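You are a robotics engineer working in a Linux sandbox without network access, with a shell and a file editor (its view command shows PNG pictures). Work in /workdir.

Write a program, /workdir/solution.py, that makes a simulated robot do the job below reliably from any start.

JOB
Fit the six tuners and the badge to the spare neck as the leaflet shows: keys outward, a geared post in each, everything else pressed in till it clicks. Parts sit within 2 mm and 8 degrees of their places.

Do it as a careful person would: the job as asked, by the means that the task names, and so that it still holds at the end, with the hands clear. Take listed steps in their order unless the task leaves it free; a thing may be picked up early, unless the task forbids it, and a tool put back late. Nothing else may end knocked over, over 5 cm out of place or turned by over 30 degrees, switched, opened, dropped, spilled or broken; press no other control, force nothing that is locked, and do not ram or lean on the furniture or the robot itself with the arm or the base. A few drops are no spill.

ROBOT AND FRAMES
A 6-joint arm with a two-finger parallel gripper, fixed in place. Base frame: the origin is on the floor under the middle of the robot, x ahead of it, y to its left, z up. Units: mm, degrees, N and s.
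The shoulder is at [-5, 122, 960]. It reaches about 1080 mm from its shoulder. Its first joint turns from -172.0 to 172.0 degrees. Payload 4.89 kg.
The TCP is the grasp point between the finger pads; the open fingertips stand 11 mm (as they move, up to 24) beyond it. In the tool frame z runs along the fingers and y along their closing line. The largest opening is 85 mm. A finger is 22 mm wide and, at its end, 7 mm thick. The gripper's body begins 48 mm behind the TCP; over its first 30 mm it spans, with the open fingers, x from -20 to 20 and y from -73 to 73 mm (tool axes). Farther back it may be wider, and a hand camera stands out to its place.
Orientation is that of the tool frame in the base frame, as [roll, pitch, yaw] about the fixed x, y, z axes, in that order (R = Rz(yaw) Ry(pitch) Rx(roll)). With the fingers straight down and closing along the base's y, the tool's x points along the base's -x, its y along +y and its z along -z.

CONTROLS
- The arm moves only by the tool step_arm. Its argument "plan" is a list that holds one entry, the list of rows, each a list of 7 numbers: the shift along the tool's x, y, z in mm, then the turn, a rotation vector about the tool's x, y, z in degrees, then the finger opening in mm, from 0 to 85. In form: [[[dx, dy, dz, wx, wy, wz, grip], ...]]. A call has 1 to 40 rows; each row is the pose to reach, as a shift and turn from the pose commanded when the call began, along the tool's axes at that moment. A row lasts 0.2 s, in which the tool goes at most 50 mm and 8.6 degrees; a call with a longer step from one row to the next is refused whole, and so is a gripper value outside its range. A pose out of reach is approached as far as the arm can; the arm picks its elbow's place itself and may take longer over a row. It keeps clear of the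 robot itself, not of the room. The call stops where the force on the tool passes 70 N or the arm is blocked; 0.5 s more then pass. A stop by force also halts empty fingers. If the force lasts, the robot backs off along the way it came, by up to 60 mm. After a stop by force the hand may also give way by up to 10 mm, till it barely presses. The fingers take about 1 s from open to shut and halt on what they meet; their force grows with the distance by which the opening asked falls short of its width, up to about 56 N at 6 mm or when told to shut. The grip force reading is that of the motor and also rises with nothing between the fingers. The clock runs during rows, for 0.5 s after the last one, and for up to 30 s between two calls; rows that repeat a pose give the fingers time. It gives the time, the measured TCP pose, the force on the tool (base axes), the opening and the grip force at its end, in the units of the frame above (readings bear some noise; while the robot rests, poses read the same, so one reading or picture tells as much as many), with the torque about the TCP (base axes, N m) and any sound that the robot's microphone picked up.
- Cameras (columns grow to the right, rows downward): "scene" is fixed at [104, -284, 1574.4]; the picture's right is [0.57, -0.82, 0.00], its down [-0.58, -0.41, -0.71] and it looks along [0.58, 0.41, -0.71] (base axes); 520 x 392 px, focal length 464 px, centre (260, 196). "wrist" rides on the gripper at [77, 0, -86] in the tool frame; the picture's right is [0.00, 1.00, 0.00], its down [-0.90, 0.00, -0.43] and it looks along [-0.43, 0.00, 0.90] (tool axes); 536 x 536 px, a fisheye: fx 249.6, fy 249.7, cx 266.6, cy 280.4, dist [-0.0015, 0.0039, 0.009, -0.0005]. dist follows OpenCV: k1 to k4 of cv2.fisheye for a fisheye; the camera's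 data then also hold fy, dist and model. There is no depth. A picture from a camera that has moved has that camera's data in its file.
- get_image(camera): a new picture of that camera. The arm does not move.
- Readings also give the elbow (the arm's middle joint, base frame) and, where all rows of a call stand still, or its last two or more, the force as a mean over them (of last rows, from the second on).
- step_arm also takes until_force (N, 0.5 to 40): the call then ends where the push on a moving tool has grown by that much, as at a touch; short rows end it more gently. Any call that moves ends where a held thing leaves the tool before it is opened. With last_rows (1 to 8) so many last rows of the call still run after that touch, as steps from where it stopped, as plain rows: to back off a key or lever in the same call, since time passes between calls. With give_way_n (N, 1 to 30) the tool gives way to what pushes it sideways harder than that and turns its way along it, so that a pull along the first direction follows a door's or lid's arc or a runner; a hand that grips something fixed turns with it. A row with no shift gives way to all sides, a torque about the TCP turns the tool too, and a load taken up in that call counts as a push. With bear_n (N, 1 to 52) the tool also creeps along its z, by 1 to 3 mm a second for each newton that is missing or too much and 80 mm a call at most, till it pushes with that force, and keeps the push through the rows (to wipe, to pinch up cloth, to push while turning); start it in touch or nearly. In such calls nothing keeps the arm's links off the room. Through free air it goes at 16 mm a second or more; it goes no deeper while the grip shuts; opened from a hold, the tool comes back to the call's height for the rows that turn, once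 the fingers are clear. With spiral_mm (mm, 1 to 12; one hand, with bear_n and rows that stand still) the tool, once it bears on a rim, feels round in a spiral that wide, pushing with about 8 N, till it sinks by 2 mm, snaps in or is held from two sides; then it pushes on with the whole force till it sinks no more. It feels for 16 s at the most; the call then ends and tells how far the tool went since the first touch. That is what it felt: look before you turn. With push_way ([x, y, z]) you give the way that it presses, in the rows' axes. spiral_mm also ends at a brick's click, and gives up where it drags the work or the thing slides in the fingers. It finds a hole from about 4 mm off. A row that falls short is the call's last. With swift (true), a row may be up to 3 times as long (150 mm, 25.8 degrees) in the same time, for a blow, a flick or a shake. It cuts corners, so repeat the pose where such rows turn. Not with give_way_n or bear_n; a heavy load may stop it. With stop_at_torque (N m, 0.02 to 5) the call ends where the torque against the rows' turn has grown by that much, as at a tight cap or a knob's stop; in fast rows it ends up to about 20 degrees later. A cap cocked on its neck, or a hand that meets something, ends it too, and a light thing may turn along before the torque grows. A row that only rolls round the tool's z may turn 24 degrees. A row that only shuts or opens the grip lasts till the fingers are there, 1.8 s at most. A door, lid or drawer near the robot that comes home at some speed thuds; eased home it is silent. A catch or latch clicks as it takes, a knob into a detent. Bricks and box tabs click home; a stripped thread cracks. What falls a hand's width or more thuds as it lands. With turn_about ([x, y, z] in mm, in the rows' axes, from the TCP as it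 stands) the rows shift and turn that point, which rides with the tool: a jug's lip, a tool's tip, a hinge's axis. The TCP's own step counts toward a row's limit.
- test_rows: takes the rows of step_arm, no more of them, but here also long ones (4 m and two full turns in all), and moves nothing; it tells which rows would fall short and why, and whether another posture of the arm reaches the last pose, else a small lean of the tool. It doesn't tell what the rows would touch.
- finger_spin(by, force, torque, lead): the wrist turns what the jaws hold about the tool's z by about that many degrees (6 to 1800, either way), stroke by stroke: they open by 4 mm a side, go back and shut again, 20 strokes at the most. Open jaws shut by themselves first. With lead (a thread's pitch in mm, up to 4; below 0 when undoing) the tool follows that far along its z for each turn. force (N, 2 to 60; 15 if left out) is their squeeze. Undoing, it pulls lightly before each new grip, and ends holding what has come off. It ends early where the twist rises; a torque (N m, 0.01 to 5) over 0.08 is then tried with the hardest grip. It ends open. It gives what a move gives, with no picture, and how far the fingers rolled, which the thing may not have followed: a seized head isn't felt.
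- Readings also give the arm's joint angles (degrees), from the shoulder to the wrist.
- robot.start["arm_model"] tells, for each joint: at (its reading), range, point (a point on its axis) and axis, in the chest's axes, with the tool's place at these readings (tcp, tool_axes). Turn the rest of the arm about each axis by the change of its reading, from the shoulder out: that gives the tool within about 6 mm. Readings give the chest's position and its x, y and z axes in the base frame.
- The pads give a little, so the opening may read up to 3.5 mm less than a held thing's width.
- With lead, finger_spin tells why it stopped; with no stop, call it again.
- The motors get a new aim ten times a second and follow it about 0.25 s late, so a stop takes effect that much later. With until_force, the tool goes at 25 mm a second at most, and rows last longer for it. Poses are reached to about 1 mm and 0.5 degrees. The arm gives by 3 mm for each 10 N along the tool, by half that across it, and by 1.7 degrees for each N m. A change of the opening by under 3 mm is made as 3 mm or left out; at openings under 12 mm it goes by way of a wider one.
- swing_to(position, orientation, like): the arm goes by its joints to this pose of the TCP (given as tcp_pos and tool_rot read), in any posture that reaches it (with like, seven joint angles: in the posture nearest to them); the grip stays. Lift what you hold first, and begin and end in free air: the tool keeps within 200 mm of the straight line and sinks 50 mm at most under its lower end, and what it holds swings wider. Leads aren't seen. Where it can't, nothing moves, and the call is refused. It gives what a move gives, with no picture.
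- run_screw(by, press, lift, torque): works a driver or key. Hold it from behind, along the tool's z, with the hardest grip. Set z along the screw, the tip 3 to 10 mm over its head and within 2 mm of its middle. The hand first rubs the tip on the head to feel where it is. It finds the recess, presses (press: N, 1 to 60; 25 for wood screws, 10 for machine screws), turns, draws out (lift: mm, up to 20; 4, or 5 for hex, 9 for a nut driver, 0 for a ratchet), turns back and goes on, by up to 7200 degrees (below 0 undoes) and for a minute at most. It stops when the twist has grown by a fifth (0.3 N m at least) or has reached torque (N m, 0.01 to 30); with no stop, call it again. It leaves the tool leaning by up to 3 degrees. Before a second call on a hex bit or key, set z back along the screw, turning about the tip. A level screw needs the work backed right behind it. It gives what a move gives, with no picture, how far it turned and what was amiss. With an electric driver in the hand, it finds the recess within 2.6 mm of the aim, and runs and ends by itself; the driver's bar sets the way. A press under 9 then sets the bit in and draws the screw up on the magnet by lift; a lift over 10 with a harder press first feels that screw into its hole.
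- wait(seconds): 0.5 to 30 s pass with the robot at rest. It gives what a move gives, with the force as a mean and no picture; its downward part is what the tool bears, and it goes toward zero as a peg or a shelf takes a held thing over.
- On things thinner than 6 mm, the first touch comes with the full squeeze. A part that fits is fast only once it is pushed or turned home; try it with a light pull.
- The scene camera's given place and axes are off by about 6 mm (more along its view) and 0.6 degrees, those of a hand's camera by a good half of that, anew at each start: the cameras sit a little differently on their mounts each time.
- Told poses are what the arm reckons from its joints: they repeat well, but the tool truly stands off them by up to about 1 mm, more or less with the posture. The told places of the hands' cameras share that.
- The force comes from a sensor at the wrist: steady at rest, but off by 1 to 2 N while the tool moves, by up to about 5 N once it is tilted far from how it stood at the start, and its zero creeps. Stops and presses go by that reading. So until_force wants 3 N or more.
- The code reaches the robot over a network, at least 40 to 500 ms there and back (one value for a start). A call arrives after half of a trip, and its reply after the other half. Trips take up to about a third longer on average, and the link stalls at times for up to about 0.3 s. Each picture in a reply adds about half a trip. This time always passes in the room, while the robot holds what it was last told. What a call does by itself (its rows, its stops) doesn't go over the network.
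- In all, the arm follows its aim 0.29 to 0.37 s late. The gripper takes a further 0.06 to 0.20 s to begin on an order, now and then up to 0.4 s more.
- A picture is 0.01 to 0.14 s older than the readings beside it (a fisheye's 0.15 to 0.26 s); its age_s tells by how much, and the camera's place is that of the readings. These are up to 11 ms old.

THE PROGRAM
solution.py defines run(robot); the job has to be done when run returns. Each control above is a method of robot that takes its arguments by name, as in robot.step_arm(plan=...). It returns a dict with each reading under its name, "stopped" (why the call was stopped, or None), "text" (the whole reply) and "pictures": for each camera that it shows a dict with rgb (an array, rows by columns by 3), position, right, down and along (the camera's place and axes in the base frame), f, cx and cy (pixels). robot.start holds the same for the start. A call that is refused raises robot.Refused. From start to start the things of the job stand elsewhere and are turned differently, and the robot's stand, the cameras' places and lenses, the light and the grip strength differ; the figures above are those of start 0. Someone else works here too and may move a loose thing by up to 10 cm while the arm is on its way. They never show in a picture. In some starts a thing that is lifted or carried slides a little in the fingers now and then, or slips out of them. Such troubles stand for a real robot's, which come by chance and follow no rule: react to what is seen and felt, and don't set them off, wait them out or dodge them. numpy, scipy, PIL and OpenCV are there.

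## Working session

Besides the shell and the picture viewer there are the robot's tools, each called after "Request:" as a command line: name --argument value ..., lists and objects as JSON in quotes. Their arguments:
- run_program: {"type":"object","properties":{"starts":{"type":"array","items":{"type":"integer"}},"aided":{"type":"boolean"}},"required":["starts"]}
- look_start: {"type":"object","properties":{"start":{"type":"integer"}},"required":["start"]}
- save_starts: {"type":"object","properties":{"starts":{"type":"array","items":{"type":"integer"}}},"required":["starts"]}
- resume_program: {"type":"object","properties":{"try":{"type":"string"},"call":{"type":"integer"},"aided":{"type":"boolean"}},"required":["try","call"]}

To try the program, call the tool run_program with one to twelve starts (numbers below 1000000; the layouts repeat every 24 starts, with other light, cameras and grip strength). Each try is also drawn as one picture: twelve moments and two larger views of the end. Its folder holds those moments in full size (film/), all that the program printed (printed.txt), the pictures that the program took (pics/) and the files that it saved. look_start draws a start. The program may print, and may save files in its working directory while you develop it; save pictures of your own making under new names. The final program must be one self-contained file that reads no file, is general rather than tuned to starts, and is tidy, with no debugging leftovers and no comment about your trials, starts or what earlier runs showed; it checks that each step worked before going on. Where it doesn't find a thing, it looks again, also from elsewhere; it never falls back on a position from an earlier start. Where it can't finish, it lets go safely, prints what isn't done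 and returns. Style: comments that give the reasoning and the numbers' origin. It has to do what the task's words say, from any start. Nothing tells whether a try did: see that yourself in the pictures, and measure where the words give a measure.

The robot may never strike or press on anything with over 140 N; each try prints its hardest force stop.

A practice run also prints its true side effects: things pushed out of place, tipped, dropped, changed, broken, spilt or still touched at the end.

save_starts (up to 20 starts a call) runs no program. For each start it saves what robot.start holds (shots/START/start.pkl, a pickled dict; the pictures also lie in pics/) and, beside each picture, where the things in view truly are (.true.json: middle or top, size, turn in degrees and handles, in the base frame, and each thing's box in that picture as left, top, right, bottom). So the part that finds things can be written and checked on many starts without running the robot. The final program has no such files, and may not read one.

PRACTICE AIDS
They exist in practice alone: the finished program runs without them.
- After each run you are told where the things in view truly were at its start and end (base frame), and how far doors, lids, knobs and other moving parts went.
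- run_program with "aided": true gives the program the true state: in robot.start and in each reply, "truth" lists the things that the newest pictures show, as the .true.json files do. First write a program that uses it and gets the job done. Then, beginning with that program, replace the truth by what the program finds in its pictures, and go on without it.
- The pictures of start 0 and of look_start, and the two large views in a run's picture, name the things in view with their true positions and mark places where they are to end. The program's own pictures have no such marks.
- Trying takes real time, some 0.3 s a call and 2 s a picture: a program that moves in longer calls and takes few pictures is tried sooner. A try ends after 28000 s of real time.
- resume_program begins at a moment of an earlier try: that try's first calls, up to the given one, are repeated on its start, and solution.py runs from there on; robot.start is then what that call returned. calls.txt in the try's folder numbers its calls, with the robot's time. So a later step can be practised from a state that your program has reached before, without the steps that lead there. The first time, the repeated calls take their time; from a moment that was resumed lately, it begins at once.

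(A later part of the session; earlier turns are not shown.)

```bash
cd /workdir; cat src/30_view.py src/40_matching.py src/50_arm.py src/55_neck.py
```

```text
# ---------------------------------------------------------------- pictures

WAYS = 8
FAINT = 0.08      # log contrast per pixel that counts as half an edge; grain and noise give about 0.03
QUANTUM = 2.5e-4  # the unit of squared contrast, so that the many pictures of a survey can be kept in 16 bits


def sample(image, pixels):
    """Bilinear values of an image at an array of (column, row) places; 0 outside."""
    flat = np.asarray(pixels, np.float32).reshape(-1, 2)
    count = len(flat)
    # cv2.remap wants a map of under 32767 on each side.
    width = 4096 if count > 4096 else max(count, 1)
    grid = np.zeros((max(-(-count // width), 1) * width, 2), np.float32)
    grid[:count] = flat
    values = cv2.remap(image, grid.reshape(-1, width, 2), None, cv2.INTER_LINEAR)
    return values.reshape((-1,) + image.shape[2:])[:count].reshape(np.shape(pixels)[:-1] + image.shape[2:])


class View:
    """One picture, with its camera's pose (x right, y down, z along the view)."""

    def __init__(self, picture, camera=None, tool=None, opening=85.0):
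        self.rgb = np.asarray(picture["rgb"])[..., :3]
        self.focal = np.array([picture["f"], picture.get("fy", picture["f"])], float)
        self.centre = np.array([picture["cx"], picture["cy"]], float)
        self.dist = np.array(picture["dist"]) if picture.get("model") == "fisheye" else None
        self.camera = told_camera(picture) if camera is None else camera
        self.tool, self.opening = tool, opening

    @property
    def eye(self):
        return self.camera[:3, 3]

    def project(self, points, camera=None):
        camera = self.camera if camera is None else camera
        local = (np.asarray(points, float) - camera[:3, 3]) @ camera[:3, :3]
        if self.dist is None:
            scale = 1 / np.maximum(local[..., 2], 1e-3)
        else:
            radius = np.maximum(np.hypot(local[..., 0], local[..., 1]), 1e-9)
            theta = np.minimum(np.arctan2(radius, local[..., 2]), 1.8)
            scale = theta * np.polyval([*self.dist[::-1], 1], theta ** 2) / radius
        return self.centre + self.focal * local[..., :2] * scale[..., None]

    def usable(self):
        """1 where the picture shows the room, 0 behind the hand and outside the lens's circle."""
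        mask = np.zeros(self.rgb.shape[:2], np.uint8)
        mask[3:-3, 3:-3] = 1
        if self.tool is not None:
            mask *= np.hypot(*(np.indices(mask.shape)[::-1].T - self.centre).T) < 1.14 * self.focal[0]
            fingers, links, body = hand(round(self.opening))
            for solid in fingers.solids + links.solids + body.solids[:1]:
                pixels = self.project(carry(self.tool, solid.surface(8.0)))
                cv2.fillConvexPoly(mask, cv2.convexHull(np.rint(pixels).astype(np.int32)), 0)
        return cv2.erode(mask, np.ones((5, 5), np.uint8))

    def shows(self, points):
        return sample(self.usable, self.project(points)) > 0

    @property
    def log(self):
        """Logarithms make contrasts the same in light and in shade. The offset tames the grain of dark pixels."""
        return cv2.GaussianBlur(np.log(self.rgb + np.float32(20)), (0, 0), 0.7)

    def edges(self):
        """Per pixel, the squared contrast as a vector at twice the angle of the edge's normal."""
        # The camera flattens what is nearly white, as all is in direct sun. This stretches the top fifth out again.
        stretched = self.log + cv2.GaussianBlur(2 * (self.rgb / np.float32(255)) ** 8, (0, 0), 0.7)
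        x, y = (cv2.Sobel(stretched, -1, *way, ksize=1) / 2 for way in ((1, 0), (0, 1)))
        edges = np.dstack([(x * x - y * y).sum(2), 2 * (x * y).sum(2)])
        return np.int16(np.clip(np.rint(edges / QUANTUM), -32767, 32767))

    def layers(self):
        """How clearly an edge runs each of WAYS ways, in bytes. Clutter that runs all ways cancels."""
        edges = self.edges * np.float32(QUANTUM)
        size = np.linalg.norm(edges, axis=2, keepdims=True) + 1e-9
        ways = np.arange(WAYS) * 2 * np.pi / WAYS
        along = np.maximum(edges / size @ np.float32([np.cos(ways), np.sin(ways)]), 0) ** 2
        layers = cv2.dilate(along * (size / (size + FAINT ** 2) * self.usable[..., None]), np.ones((3, 3)))
        layers -= 0.7 * cv2.blur(layers.mean(2), (9, 9))[..., None]
        return np.uint8(np.clip(100 + 150 * layers, 0, 255))

    @property
    def busy(self):
        """How densely strong edges run in more than one way, as they do on a tuner."""
        edges = self.edges * np.float32(QUANTUM)
        size = np.linalg.norm(edges, axis=2, keepdims=True)
        mean = cv2.GaussianBlur(np.dstack([size, edges]) * self.usable[..., None] / (size + 4 * FAINT ** 2), (0, 0), 6)
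        return mean[..., 0] - np.hypot(mean[..., 1], mean[..., 2])

    @property
    def redness(self):
        """Crimson is well over 0, gold under 0, wood and grey near 0, in warm or cold light."""
        return self.log @ np.float32([1, -2, 1])


def told_camera(picture):
    axes = np.array([picture["right"], picture["down"], picture["along"]], float).T
    return pose(picture["position"], Rotation.from_matrix(axes).as_matrix())


# ---------------------------------------------------------------- matching shapes to pictures
# Polished brass and chrome mirror the room, so colours tell little. Their edges stay put.

SIGHTS = spread(600)
SIGHT_TREE = KDTree(SIGHTS)
LEVEL = 8, 8, 0.1, 0.01, 0.01, 5  # the slack of a thing that stands flat on the bench


def nearest_sight(directions):
    return SIGHT_TREE.query(unit(directions))[1]


@functools.cache
def sketch(shape, sight):
    """A fixed number of outline points and tangents, as seen from one of SIGHTS."""
    drawn = np.hstack(shape.outline(shape.middle + 250 * SIGHTS[sight]))
    if not len(drawn):
        drawn = np.r_[shape.middle, EX][None]
    return drawn[np.linspace(0, len(drawn) - 1, 110).astype(int)]


def normals_in(view, points, tangents):
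    pixels = view.project(points)
    along = unit(view.project(points + 0.05 * tangents) - pixels)
    return pixels, along[..., ::-1] * (1, -1)


def search(shape, frames, views, reach, step=1.3):
    """Score each frame at all level shifts up to reach. Returns (score, frame) for each.

    A picture is laid out on the level plane through the shape, where a shift of the shape is
    nearly a shift of its outline. So one outline serves for all shifts.
    """
    cells = int(np.ceil(reach / step))
    span = 2 * cells + 1
    total = np.zeros((len(frames), span, span), np.float32)
    for view in views:
        toward = carry(inverse(frames), view.eye[None])[:, 0] - shape.middle
        drawn = np.array([sketch(shape, sight) for sight in nearest_sight(toward)])
        points = carry(frames, drawn[..., :3])
        normals = normals_in(view, points, drawn[..., 3:] @ np.swapaxes(frames[:, :3, :3], 1, 2))[1]
        ways = np.rint(np.arctan2(normals[..., 1], normals[..., 0]) * WAYS / np.pi).astype(int) % WAYS
        rays, level = points - view.eye, np.median(points[..., 2])
        spots = view.eye[:2] + rays[..., :2] * (level - view.eye[2]) / np.minimum(rays[..., 2:], -30)
        spots = np.rint(spots / step).astype(int)
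        low, high = spots.min((0, 1)), spots.max((0, 1))
        xs, ys = (np.arange(a - cells, b + cells + 1) * step for a, b in zip(low, high))
        pixels = view.project(lattice(xs, ys, [level])).reshape(len(xs), len(ys), 2)
        pixels = np.clip(pixels, 0, np.array(view.rgb.shape[1::-1]) - 1)
        plane = np.ascontiguousarray(np.moveaxis(sample(view.layers, pixels), 2, 0))
        windows = np.lib.stride_tricks.sliding_window_view(plane, (span, span), (1, 2))
        spots -= low
        for batch in blocks(np.arange(len(frames)), 100):
            total[batch] += windows[ways[batch], spots[batch, :, 0], spots[batch, :, 1]].sum(1, dtype=np.uint16)
    total = total.reshape(len(frames), -1)
    shifts = (np.c_[np.unravel_index(total.argmax(1), (span, span))] - cells) * step
    scores = (total.max(1) / (len(views) * drawn.shape[1]) - 100) / 150
    return scores, shifted(frames, np.c_[shifts, np.zeros(len(frames))])


def hidden(points, eye, hiders):
    """Whether each point is behind one of these (shape, frame) pairs."""
    behind = np.zeros(np.shape(points)[:-1], bool)
    for shape, frame in hiders:
        back = inverse(frame)
        behind |= shape.hides(carry(back, points).reshape(-1, 3), carry(back, eye)).reshape(behind.shape)
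    return behind


def measure_in(view, shape, frame, reach, hiders):
    """Look for an edge within reach pixels across each outline point that should be in sight.

    Returns the points, how their pixels move across the edge per mm, the edges' offsets in
    pixels, the edges' strengths from 0 to 1, and how many pixels of outline each point stands for.
    """
    points, tangents = shape.outline(carry(inverse(frame), view.eye))
    points, tangents = carry(frame, points), tangents @ frame[:3, :3].T
    shown = view.shows(points) & ~hidden(points, view.eye, hiders)
    points, tangents = points[shown], tangents[shown]
    pixels, normals = normals_in(view, points, tangents)
    lengths = np.linalg.norm(view.project(points + shape.spacing * tangents) - pixels, axis=1)
    rates = ((view.project(points[:, None] + 0.1 * np.eye(3)) - pixels[:, None]) * normals[:, None]).sum(2) * 10
    steps = np.arange(-np.ceil(reach) - 1, np.ceil(reach) + 1.5)
    edges = QUANTUM * sample(view.edges, pixels[:, None] + steps[:, None] * normals[:, None])
    double = np.c_[normals[:, 0] ** 2 - normals[:, 1] ** 2, 2 * normals.prod(1)]
    contrast = np.sqrt(np.maximum((edges * double[:, None]).sum(2), 0))
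    before, here, after = contrast[:, :-2], contrast[:, 1:-1], contrast[:, 2:]
    offsets = steps[1:-1] + np.clip((after - before) / np.maximum(2 * (2 * here - before - after), 1e-6), -0.5, 0.5)
    strengths = ((here >= before) & (here > after)) * here ** 2 / (here ** 2 + FAINT ** 2)
    best = np.arange(len(points)), (strengths * np.exp(-(offsets / reach) ** 2)).argmax(1)
    return points, rates, offsets[best], strengths[best], lengths


def measure(shape, frame, views, reach, hiders):
    found = [measure_in(view, shape, frame, reach, hiders) for view in views]
    return [np.concatenate(column) for column in zip(*found)]


def support(shape, frame, views, hiders=()):
    """Pixels of outline that lie on edges, beyond the fifth that chance gives.

    Unlike a share, it tells a shaft that is drawn too short from the true one, and a cap's hollow side from its top.
    """
    _, _, offsets, strengths, lengths = measure(shape, frame, views, 1.5, hiders)
    return lengths @ (strengths / (1 + offsets ** 4) - 0.2)


def swivelled(kind, frame, turns):
    """The frame turned about the middle of the part's round wall by each of these rotation vectors."""
    pivot = carry(frame, kind.pivot)
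    return pose(pivot, turn(turns)) @ shifted(frame, -pivot)


def clarity(shape, frame, views, hiders=()):
    """The share of the outline that lies on edges, taken across the direction in which it is least.

    So the two parallel edges of a lead or a board do not pass for a shaft.
    """
    _, rates, offsets, strengths, _ = measure(shape, frame, views, 1.5, hiders)
    across = unit(rates)[:, :2]
    # The three points added keep a shape that hardly shows from scoring.
    return eigvalsh(across.T * strengths / (1 + offsets ** 4) @ across, across.T @ across + 3 * np.eye(2))[0]


def refine(shape, frame, views, reaches=(3, 3, 2, 2, 1.5), hiders=(), slack=(5, 5, 5, 10, 10, 10), axes=np.eye(6)):
    """Draw the shape's outline onto the edges by Gauss-Newton steps. Returns (clarity, frame).

    slack is how far the first guess may be off, in mm and degrees along and about these axes.
    """
    prior = axes @ np.diag(1 / np.square(slack, dtype=float)) @ axes.T
    centred, moved = frame @ pose(shape.middle), np.zeros(6)
    for reach in reaches:
        points, rates, offsets, strengths, _ = measure(shape, frame, views, reach, hiders)
        slopes = np.c_[rates, np.radians(np.cross(points - centred[:3, 3], rates))]
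        weighted = slopes.T * strengths / (1 + (offsets / (0.5 * reach)) ** 2)
        step = np.linalg.solve(weighted @ slopes + prior, weighted @ offsets - prior @ moved)
        centred, moved = nudged(centred, step), moved + step
        frame = centred @ pose(-shape.middle)
    return clarity(shape, frame, views, hiders), frame


# ---------------------------------------------------------------- the arm

class Setback(Exception):
    """A step did not work out. The job goes on once the hand is free and has looked again."""


class Linkage:
    """Closed-form inverse kinematics, with the lengths read from the robot's own model."""

    def __init__(self, start):
        model = start["arm_model"]
        chest = pose(start["chest position"], np.array(start["chest axes"], float).T)
        turning = [i for i, axis in enumerate(model["axis"]) if np.any(axis)]
        base, shoulder, elbow, wrist1, wrist2, _ = carry(chest, np.array(model["point"])[turning])
        across = chest[:3, :3] @ model["axis"][turning[1]]
        tcp = carry(chest, model["tcp"])
        along = chest[:3, :3] @ model["tool_axes"][2]
        self.base = np.array([base[0], base[1], shoulder[2]])
        self.upper = np.linalg.norm(np.cross(elbow - shoulder, across))
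        self.fore = np.linalg.norm(np.cross(wrist1 - elbow, across))
        self.side = (wrist2 - base) @ across
        self.hand = (tcp - wrist2) @ along
        self.link = np.linalg.norm(tcp - self.hand * along - wrist2)
        self.limits = np.array(model["range"], float)[turning]

    def wrist(self, place, along):
        """The wrist's centre, the first joint's angle, and the shoulder's and fifth joint's axes."""
        centre = place - self.hand * along
        offset = centre - self.base
        first = np.arctan2(offset[..., 1], offset[..., 0]) - np.arcsin(
            np.clip(self.side / np.hypot(offset[..., 0], offset[..., 1]), -1, 1))
        across = np.stack([-np.sin(first), np.cos(first), 0 * first], -1)
        return centre, first, across, unit(np.cross(along, across))

    def solve(self, tools):
        """Joint angles (elbow up), whether they are in range, and points along the links."""
        x, along = tools[..., :3, 0], tools[..., :3, 2]
        centre, first, across, fifth = self.wrist(tools[..., :3, 3], along)
        out = np.cross(across, EZ)
        wrist2 = centre - self.link * fifth
        ahead, up = ((wrist2 - self.base) * out).sum(-1), wrist2[..., 2] - self.base[2]
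        bend = np.arccos(np.clip((ahead ** 2 + up ** 2 - self.upper ** 2 - self.fore ** 2)
                                 / (2 * self.upper * self.fore), -1, 1))
        lean = np.arctan2(ahead, up) - np.arctan2(self.fore * np.sin(bend),
                                                  self.upper + self.fore * np.cos(bend))
        fourth = lean + bend + np.arctan2(fifth[..., 2], (fifth * out).sum(-1))
        roll = np.arctan2((np.cross(x, fifth) * along).sum(-1), -(x * fifth).sum(-1))
        joints = np.degrees(np.stack(
            [first, lean, bend, fourth, np.radians(angle(along, across)), roll], -1))
        # Spare travel for corrections; a nearly straight elbow or wrist cannot follow them.
        fine = ((joints > self.limits[:, 0] + 6) & (joints < self.limits[:, 1] - 6)).all(-1)
        fine &= (joints[..., 2] > 16) & (abs(joints[..., 4] - 90) < 65)
        elbow = self.base + self.upper * (np.sin(lean)[..., None] * out + np.cos(lean)[..., None] * EZ)
        wrist1 = wrist2 - self.side * across
        links = np.stack([centre, centre - 35 * along, centre + 50 * along, wrist2, wrist2 - 35 * fifth,
                          wrist1, wrist1 - 25 * across]
                         + [wrist1 + (elbow - wrist1) * k for k in (0.2, 0.4, 0.6, 0.8, 1.0)], -2)
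        return joints, fine, links

    def path(self, start, goal, pace):
        """Poses along the straight line to goal, at most pace mm and 8 degrees apart.

        The last joint's angle is interpolated, so the hand never tries to turn through its stop.
        """
        rolls = [self.solve(tool)[0][5] for tool in (start, goal)]
        tilt = turn_of(swing(start[:3, 2], goal[:3, 2]))
        count = max(int(np.ceil(np.linalg.norm(goal[:3, 3] - start[:3, 3]) / pace)), 1)
        while True:
            share = np.arange(count + 1)[:, None] / count
            place = start[:3, 3] + share * (goal[:3, 3] - start[:3, 3])
            along = turn(share * tilt) @ start[:3, 2]
            fifth = self.wrist(place, along)[3]
            roll = np.radians(rolls[0] + share * (rolls[1] - rolls[0]))
            x = -fifth * np.cos(roll) - np.cross(along, fifth) * np.sin(roll)
            tools = pose(place, np.stack([x, np.cross(along, x), along], -1))
            steps = turn_of((inverse(tools[:-1]) @ tools[1:])[:, :3, :3])
            if np.linalg.norm(steps, axis=1).max() <= 8:
                return tools[1:]
            count += 1


class Arm:
    """The robot's controls in terms of base-frame poses."""

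    def __init__(self, robot):
        self.robot = robot
        self.linkage = Linkage(robot.start)
        self.reading = robot.start
        self.aim = self.tool
        self.opening = float(np.clip(self.width, 0, 85))
        self.mount = inverse(self.tool) @ told_camera(robot.start["pictures"]["wrist"])
        self.clicks = 0       # how many fits have been heard to click home, less those that have popped out again
        self.clicked = False  # whether the part that is being fitted is among them

    @property
    def tool(self):
        return pose(self.reading["tcp_pos"],
                    Rotation.from_euler("xyz", self.reading["tool_rot"], degrees=True).as_matrix())

    @property
    def width(self):
        return self.reading["grip_width"]

    def call(self, control, **arguments):
        """Use a control, and count what was heard meanwhile."""
        try:
            reply = control(**arguments)
        except self.robot.Refused as refusal:
            raise Setback(f"the robot refused: {refusal}") from refusal
        for sound in re.findall("snap|click|pop", "".join(re.findall("heard: .*", reply["text"]))):
            self.clicked = sound != "pop"
            self.clicks += 1 if self.clicked else -1
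        return reply

    def send(self, tools, **options):
        """One call through these poses. Returns why it stopped early, or None."""
        steps = inverse(self.aim) @ np.asarray(tools)
        rows = np.c_[steps[:, :3, 3], turn_of(steps[:, :3, :3]), np.full(len(steps), self.opening)]
        self.reading = self.call(self.robot.step_arm, plan=[rows.tolist()], **options)
        stopped = self.reading["stopped"]
        # Rows count from the commanded pose, which is not told. After a stop or a push it has to be taken from
        # the measured one; else drawing it half way there averages out the 0.5 mm of scatter.
        place = self.tool[:3, 3]
        if not (stopped or options) and np.linalg.norm(place - tools[-1][:3, 3]) < 2.5:
            place = (place + tools[-1][:3, 3]) / 2
        self.aim = pose(place, self.tool[:3, :3])
        return stopped

    def move(self, *goals, pace=40.0, **options):
        """Go through the goals on straight lines. Returns why it stopped early, or None."""
        tools, start = [], self.aim
        for goal in goals:
            tools.extend(self.linkage.path(start, goal, pace))
            start = goal
        # The arm lags by up to 0.37 s; with the repeated row it is at rest for a picture.
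        tools.append(tools[-1])
        while tools:
            # A rotation vector is only clear under half a turn.
            turns = np.linalg.norm(turn_of(self.aim[:3, :3].T @ np.array(tools)[:40, :3, :3]), axis=1)
            count = int(np.argmax(turns > 165)) or len(turns)
            stopped = self.send(tools[:count], **options)
            if stopped:
                return stopped
            tools = tools[count:]
        return None

    def grip(self, opening):
        self.opening = float(opening)
        return self.send([self.aim] * 2)

    def look(self):
        picture = self.call(self.robot.get_image, camera="wrist")["pictures"]["wrist"]
        return View(picture, self.tool @ self.mount, self.tool, self.width)


# ---------------------------------------------------------------- finding the neck

BENCH_HEIGHT = 740  # a first guess; the calibration measures it


def find_neck(views):
    """Match the neck's outline to what is crimson. Returns (contrast to its surroundings, frame)."""
    cell = 5
    xs, ys = np.arange(0, 1300, cell), np.arange(-1000, 1100, cell)
    grid = lattice(xs, ys, [BENCH_HEIGHT + 45]).reshape(len(xs), len(ys), 3)
    # Wood reads under 0.25 in redness, the lacquer over 0.6.
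    red = np.mean([np.clip((sample(view.redness, view.project(grid)) - 0.25) / 0.35, 0, 1) for view in views], 0)
    outline = np.array(NECK_OUTLINE + [(-x, y) for x, y in NECK_OUTLINE[::-1]])
    matches = []
    for yaw in range(-90, 91, 2):
        corners = outline @ turn(EZ * yaw)[:2, :2].T / cell
        origin = 7 - np.floor(corners.min(0)).astype(int)
        inside = np.zeros(np.ceil(corners.max(0)).astype(int) + origin + 8, np.uint8)
        cv2.fillPoly(inside, [np.rint((corners + origin)[:, ::-1] * 16).astype(np.int32)], 1, shift=4)
        around = cv2.dilate(inside, np.ones((11, 11))) - inside
        contrast = cv2.filter2D(red, -1, inside / inside.sum() - around / around.sum(),
                                anchor=origin[::-1].tolist(), borderType=cv2.BORDER_CONSTANT)
        i, j = np.unravel_index(contrast.argmax(), contrast.shape)
        matches.append((contrast[i, j], flat_pose(xs[i], ys[j], BENCH_HEIGHT, yaw)))
    return max(matches, key=lambda match: match[0])


def find_holes(guess, view, reach):
    """The neck's frame as the holes in its head show in one view. Returns (score, frame)."""
    frames = guess @ np.array([flat_pose(0, 0, 0, yaw) for yaw in range(-5, 6)])
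    scores, frames = search(HEAD_HOLES, frames, [view], reach)
    return refine(HEAD_HOLES, frames[scores.argmax()], [view], slack=(5, 5, 5, 1, 1, 3))


def calibrate(views, neck, mount):
    """Solve for the neck's frame and the camera's mount together, from views all round the head.

    Returns (neck, mount), or None if the views do not agree. The views get the new mount.
    """
    holes = np.vstack([BORES, BADGE_HOLE])

    def unpack(step):
        return nudged(neck, np.r_[step[:3], 0, 0, step[3]]), nudged(mount, step[4:])

    def errors(step):
        new_neck, new_mount = unpack(step)
        return np.concatenate([(view.project(carry(new_neck, holes), view.tool @ new_mount) - pixels).ravel()
                               for view, pixels in sightings])

    # The told mount puts the holes up to 15 mm off; the second pass mends views that took a wrong hole.
    for reach in (18, 4):
        found = [(view, *find_holes(neck, view, reach)) for view in views]
        sightings = [(view, view.project(carry(frame, holes))) for view, score, frame in found if score > 0.3]
        if len(sightings) < 5:
            return None
        solution = least_squares(errors, np.zeros(10), loss="cauchy", f_scale=0.5)
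        neck, mount = unpack(solution.x)
        for view in views:
            view.camera = view.tool @ mount
    return (neck, mount) if np.median(abs(solution.fun)) < 0.6 else None
```

```bash
cd /workdir; cat dev.py; cat lib.py; cat lv.py; cat t_reg.py; cat t_post.py; cat ed.py
```

```text
# ======== DEV ONLY
import pickle, time, traceback
_log = open('dev.log', 'w'); _pics = []; _t0 = time.time(); _S = {'neck': np.eye(4), 'depth': 0}
np.set_printoptions(precision=1, suppress=True, linewidth=200)
def _p(*a): print('%4.0f' % (time.time() - _t0), ' ' * _S['depth'], *a, file=_log, flush=True)
def _f(x):
    if isinstance(x, Thing):
        f = inverse(_S['neck']) @ x.frame
        return f"<{getattr(x.shape, 'name', '?')} {carry(f, x.shape.middle)} tilt {angle(f[:3, 2], EZ):.0f} key {np.degrees(np.arctan2(f[1, 1], f[0, 1])):.0f} s{x.score:.2f}>"
    if isinstance(x, Plan):
        return f"<plan {x.cost:.1f} w{x.width}" + (f" tilt {angle(x.pick[:3, 2], -EZ):.0f}" if x.pick is not None else '') + '>'
    if isinstance(x, Kind): return x.name
    if isinstance(x, np.ndarray) and x.shape == (4, 4): return f"@{(inverse(_S['neck']) @ x)[:3, 3]}"
    if isinstance(x, np.ndarray) and x.shape == (3,): return f"{carry(inverse(_S['neck']), x)}"
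    if isinstance(x, float): return '%.2f' % x
    if isinstance(x, (list, tuple, np.ndarray)): return f'[{len(x)}]'
    return str(x)[:40]
def _wrap(cls, name, before=True, after=True):
    fn = getattr(cls, name)
    def w(self, *a, **k):
        if before: _p('>' + name, *map(_f, a))
        _S['depth'] += 1
        try: r = fn(self, *a, **k)
        except Exception as e:
            _S['depth'] -= 1; _p('!' + name, repr(e)[:150]); raise
        _S['depth'] -= 1
        if after and r is not None: _p('<' + name, _f(r))
        return r
    setattr(cls, name, w)
for _n in 'survey search_for fit_one clear_head go_over withdraw'.split(): _wrap(Job, _n)
for _n in 'tamp drag'.split(): _wrap(Worker, _n)
for _n in 'inspect bring'.split(): _wrap(Job, _n, False)
_wrap(Worker, 'let_go', False); _wrap(Bench, 'fixtures_stand', False)
_take = Worker.take
def _take2(self, thing, plan):
    _p('take', _f(plan), '->', _f(Thing(thing.shape, plan.target)))
    try: _take(self, thing, plan)
    finally:
        if not plan.on_wall: _p('   width', self.arm.width, 'of', plan.width)
Worker.take = _take2
def _dev():
    send, look, init, regard, find_parts = Arm.send, Arm.look, Job.__init__, Worker.regard_load, Bench.find_parts
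    def send_(self, tools, **o):
        r = send(self, tools, **o); d = self.reading; _S['calls'] = _S.get('calls', 0) + 1
        if 'bear_n' in o or r or 'heard' in d['text']:
            extra = [l for l in d['text'].splitlines() if l.startswith('heard')]
            _p(f"send#{_S['calls']} t{d['time_s']}", {k: v for k, v in o.items() if k != 'push_way'}, _f(self.tool), 'off', self.tool[:3, 3] - tools[-1][:3, 3], 'tilt %.0f' % angle(self.tool[:3, 2], -EZ), 'F', d.get('mean force', d['force']), 'w', d['grip_width'], extra, (r or '').split(': ', 1)[-1][:45])
        return r
    def look_(self):
        r = self.call(self.robot.get_image, camera='wrist'); pic = r['pictures']['wrist']; _S['calls'] = _S.get('calls', 0) + 1
        _S['truth'] = r.get('truth'); v = View(pic, self.tool @ self.mount, self.tool, self.width); v.index = len(_pics)
        small = {k: x for k, x in pic.items() if k != 'rgb'}; cv2.imwrite(f'w{len(_pics):03d}.png', np.asarray(pic['rgb'])[..., 2::-1])
        _pics.append((small, self.tool, self.width, r.get('truth')))
        return v
    def init_(self, arm, neck):
        _S['neck'] = neck; _S['job'] = self; _p('neck', neck[:3, 3], yaw_of(neck), 'mount', arm.mount[:3, 3]); init(self, arm, neck)
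    def regard_(self, *A):
        a = self.load; regard(self, *A); b = self.load; d = inverse(a.frame) @ b.frame
        _S.setdefault('held', []).append((len(_pics) - 1, KINDS.index(a.shape), a.frame, b.frame))
        tr = [t for t in _S['truth'] or [] if np.linalg.norm(t['centre'] - carry(self.arm.tool, b.middle)) < 15]
        _p(f'regard pic{len(_pics) - 1} moved', b.middle - a.middle, a.frame[:3, :3] @ turn_of(d[:3, :3]), 'lean %.0f' % angle(b.frame[:3, 2], -EZ),
           *[f"truth-est {self.arm.tool[:3, :3].T @ (t['centre'] - carry(self.arm.tool, b.middle))} tilt {t.get('tilt')} vs {angle((self.arm.tool @ b.frame)[:3, 2], EZ):.0f}" for t in tr])
    def find_parts_(self, *a, **k):
        find_parts(self, *a, **k)
        for kind in a[1]: _p('found', *[_f(t).replace(kind.name, kind.name[:2]) for t in self.loose if t.shape is kind], k or '')
    Arm.send, Arm.look, Job.__init__, Worker.regard_load, Bench.find_parts = send_, look_, init_, regard_, find_parts_
    seated = Bench.shows_seated
    def seated_(self, kind, seat, views):
        r = seated(self, kind, seat, views); _S.setdefault('seated', []).append(([v.index for v in views], KINDS.index(kind), seat, r)); _p('seated', [v.index for v in views], r); return r
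    Bench.shows_seated = seated_
    global refine
    refine0 = refine
    def refine_(shape, frame, views, *a, **k):
        r = refine0(shape, frame, views, *a, **k)
        import sys
        if sys._getframe(1).f_code.co_name == 'approach':
            _p(f'lastlook pic{views[0].index} s{r[0]:.2f} moved', carry(r[1], shape.middle) - carry(frame, shape.middle), turn_of(r[1][:3, :3] @ frame[:3, :3].T))
            _S.setdefault('last', []).append((views[0].index, KINDS.index(shape), frame, r[1]))
        return r
    refine = refine_
_dev()
_run = run
def run(robot):
    try: _run(robot)
    except Exception: traceback.print_exc(file=_log); print(traceback.format_exc()[-400:])
    _p('end'); j = _S.get('job')
    pickle.dump(dict(pics=_pics, neck=_S['neck'], mount=j and j.arm.mount, held=_S.get('held'), seated=_S.get('seated'), last=_S.get('last'),
                     fixtures=j and [(list(Bench.USUAL).index(k), t.frame) for k, t in j.bench.fixtures.items()]), open('dev.pkl', 'wb'))
import glob,pickle,time,json,sys
for _f in sorted(glob.glob('/workdir/src/*.py')): exec(compile(open(_f).read(),_f,'exec'))
np.set_printoptions(precision=1,suppress=True,linewidth=170)
def mont(ims,fn,nc):
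    ims=list(ims)
    while len(ims)%nc: ims.append(ims[0]*0)
    cv2.imwrite(fn,np.ascontiguousarray(np.vstack([np.hstack(ims[i:i+nc]) for i in range(0,len(ims),nc)])[...,::-1]))
def label(im,t):
    im=np.ascontiguousarray(im); cv2.putText(im,str(t),(4,16),0,.5,(0,0,0),3); cv2.putText(im,str(t),(4,16),0,.5,(255,255,255),1); return im
def plane(v,F,a,b,res,grid=None):
    """picture on the xy plane of frame F; columns: a range along x, rows: b range along y"""
    G=lattice(np.arange(*b,res),np.arange(*a,res),[0])[:,[1,0,2]].reshape(len(np.arange(*b,res)),-1,3)
    im=sample(v.rgb,v.project(carry(F,G)))
    if grid:
        for x in np.arange(np.ceil(a[0]/grid)*grid,a[1],grid): im[::3,int((x-a[0])/res)]=(0,255,0) if x==0 else 255
        for y in np.arange(np.ceil(b[0]/grid)*grid,b[1],grid): im[int((y-b[0])/res),::3]=(0,255,0) if y==0 else 255
    return im
def survey(s,kinds=('sur','cal','high')):
    M,F,fn=pickle.load(open('/workdir/MF.pkl','rb'))[s]; L=pickle.load(open('/workdir/'+fn,'rb'))
    tr={}
    for x in L:
        for t in x[4] or []: tr[(t['name'],tuple(np.round(np.array(t['centre'])/6)))]=t
    T=[]
    for t in tr.values():
        if not any(u['name']==t['name'] and np.linalg.norm(np.subtract(u['centre'],t['centre']))<5 for u in T): T.append(t)
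    return F,[View(p,T_@M,T_,w) for n,p,T_,w,_ in L if n in kinds],T
def mosaic(V,F,a,b,z,res,grid=None,power=6):
    G=lattice(np.arange(*b,res),np.arange(*a,res),[z])[:,[1,0,2]].reshape(len(np.arange(*b,res)),-1,3); X=carry(F,G); S=0;W=1e-30
    for v in V:
        uv=v.project(X); w=sample(v.usable,uv)*(100/np.linalg.norm(X-v.eye,axis=2))**power; S=S+w[...,None]*sample(v.rgb,uv); W=W+w
    im=np.uint8(255*(S/W[...,None]/255)**.7)
    if grid:
        for x in np.arange(np.ceil(a[0]/grid)*grid,a[1],grid): im[::4,int((x-a[0])/res)]=(0,255,0) if x==0 else 255
        for y in np.arange(np.ceil(b[0]/grid)*grid,b[1],grid): im[int((y-b[0])/res),::4]=(0,255,0) if y==0 else 255
    return im
def crop(v,X,mm=45,sz=240,things=(),gamma=.7):
    uv=v.project(X); h=mm*250/np.linalg.norm(v.eye-X); k=sz/(2*h)
    im=cv2.warpAffine(np.uint8(255*(v.rgb/255)**gamma),np.array([[k,0,sz/2-k*uv[0]],[0,k,sz/2-k*uv[1]]]),(sz,sz),flags=cv2.INTER_CUBIC)
    for t in things:
        for q in (v.project(carry(t.frame,t.shape.outline(carry(inverse(t.frame),v.eye))[0]))-uv)*k+sz/2: cv2.circle(im,(int(round(q[0])),int(round(q[1]))),0,(0,255,255),-1)
    return im
def bench(s):
    F,V,T=survey(s,('sur','cal')); B=Bench(shifted(F,[0,0,-49])); B.fixtures={sh:Thing(sh,f) for sh,f in zip(B.USUAL,pickle.load(open('/workdir/FX.pkl','rb'))[s])}
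    B.loose=[Thing(KINDS[k],f,c) for k,f,c in pickle.load(open(f'/tmp/loose{s}.pkl','rb'))]
    return B,V,T
class Lazy:
    def __init__(s,D): s.D=D; s.c={}
    def __len__(s): return len(s.D['pics'])
    def __getitem__(s,i):
        if isinstance(i,slice): return [s[k] for k in range(*i.indices(len(s)))]
        if i not in s.c:
            p,T,w,_=s.D['pics'][i]; p=dict(p,rgb=cv2.imread(f"{s.D['dir']}/w{i:03d}.png")[...,::-1]); s.c[i]=View(p,T@s.D['mount'],T,w)
        return s.c[i]
def load(run):
    D=pickle.load(open(glob.glob(f'/workdir/runs/{run}/dev.pkl')[0],'rb')); D['V']=Lazy(D); D['dir']=glob.glob(f'/workdir/runs/{run}')[0]; return D
def heldpics(D,sel=None,sz=200,over=True):
    ims=[]
    for i,k,a,b in D['held']:
        if sel is None or sel(i,KINDS[k]):
            v=D['V'][i]; t=Thing(KINDS[k],v.tool@b); ims.append(label(crop(v,t.middle,32 if k<3 else 22,sz,[t] if over else []),i))
    return ims
def bench_of(D):
    B=Bench(D['neck']); B.fixtures={list(B.USUAL)[k]:Thing(list(B.USUAL)[k],f) for k,f in D['fixtures']}; return B
def show(B,x):
    f=inverse(B.frame)@x.frame
    return f"<{x.shape.name} {carry(f,x.shape.middle)} tilt {angle(f[:3,2],EZ):.0f} key {np.degrees(np.arctan2(f[1,1],f[0,1])):.0f} s{x.score:.2f}>"
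class FakeRobot:
    def __init__(s,n): s.start=pickle.load(open(f'/workdir/shots/{n}/start.pkl','rb'))
def job_of(n,B):
    arm=Arm(FakeRobot(n)); J=Job(arm,B.frame); J.bench.fixtures,J.bench.loose=B.fixtures,B.loose; return J
import sys,re
r=sys.argv[1]; a=int(sys.argv[2]); b=int(sys.argv[3]); pat=sys.argv[4] if len(sys.argv)>4 else None
L=open(f'runs/{r}/dev.log').read().splitlines()
for i,l in enumerate(L):
    if a<=i<b and (pat is None or re.search(pat,l)):
        l=re.sub(r' +',' ',l).replace("the force on the tool changed by as much as w","touch").replace("it sank and bears again, or is held from two","sank").replace("'until_force'","uf").replace("'bear_n'","bear").replace("'spiral_mm'","sp").replace(' tuner','').replace('[ ','[').replace(' ]',']').replace(' []','').replace("Setback(","(")
        print(i,l.strip().split(' ',1)[-1][:250])
from lib import *
for run in sys.argv[1:]:
    D=load(run); F=D['neck']; V=D['V']; B=bench_of(D); out=[]; t0=time.time(); n=0
    for idx,k,a,b in D['last']:
        kind=KINDS[k]
        if kind.keyed: continue
        n+=1
        B.fitted=[Thing(q,F@s) for q in KINDS[:k] for s in seats(q)]
        t=Thing(kind,a,.4); B.loose=[t]; W=[V[i] for i in range(idx-3,idx)]
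        r=B.identify(t,W)
        if r is None or np.linalg.norm(r.middle-t.middle)>1.2 or angle(r.frame[:3,2],a[:3,2])>3:
            tr=[(carry(inverse(F),x['centre']),x['tilt']) for x in D['pics'][idx-1][3] or [] if np.linalg.norm(x['centre']-t.middle)<12]
            print('  ',idx,show(B,t),'->',r and show(B,r),tr,flush=True)
        V.c.clear()
    print(run,n,round(time.time()-t0),flush=True)
from lib import *
for run in sorted(glob.glob(f'runs/{sys.argv[1]}_*')):
    D=load(run[5:]); F=D['neck']; z={}
    for p in D['pics']:
        for t in p[3] or []:
            if 'post' in t['name']:
                c=carry(inverse(F),t['centre']); d=np.linalg.norm(BORES[:,:2]-c[:2],axis=1)
                if d.min()<2.5: z[int(d.argmin())]=t['centre'][2]
    print(run[5:],[z.get(k) for k in range(6)])
def sub(fn,a,b,n=1):
    fn='/workdir/src/'+fn if '/' not in fn and fn[0].isdigit() else fn
    s=open(fn).read(); assert s.count(a)>=1,(fn,a)
    assert n==0 or s.count(a)==n,(fn,a,s.count(a))
    open(fn,'w').write(s.replace(a,b))
def between(fn,a,b,new):
    """replace from the start of a up to (not including) b; b=None: to the end"""
    fn='/workdir/src/'+fn if '/' not in fn and fn[0].isdigit() else fn
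    s=open(fn).read(); assert s.count(a)==1,(fn,a,s.count(a)); i=s.index(a); j=len(s) if b is None else s.index(b,i+1)
    open(fn,'w').write(s[:i]+new+s[j:])
```

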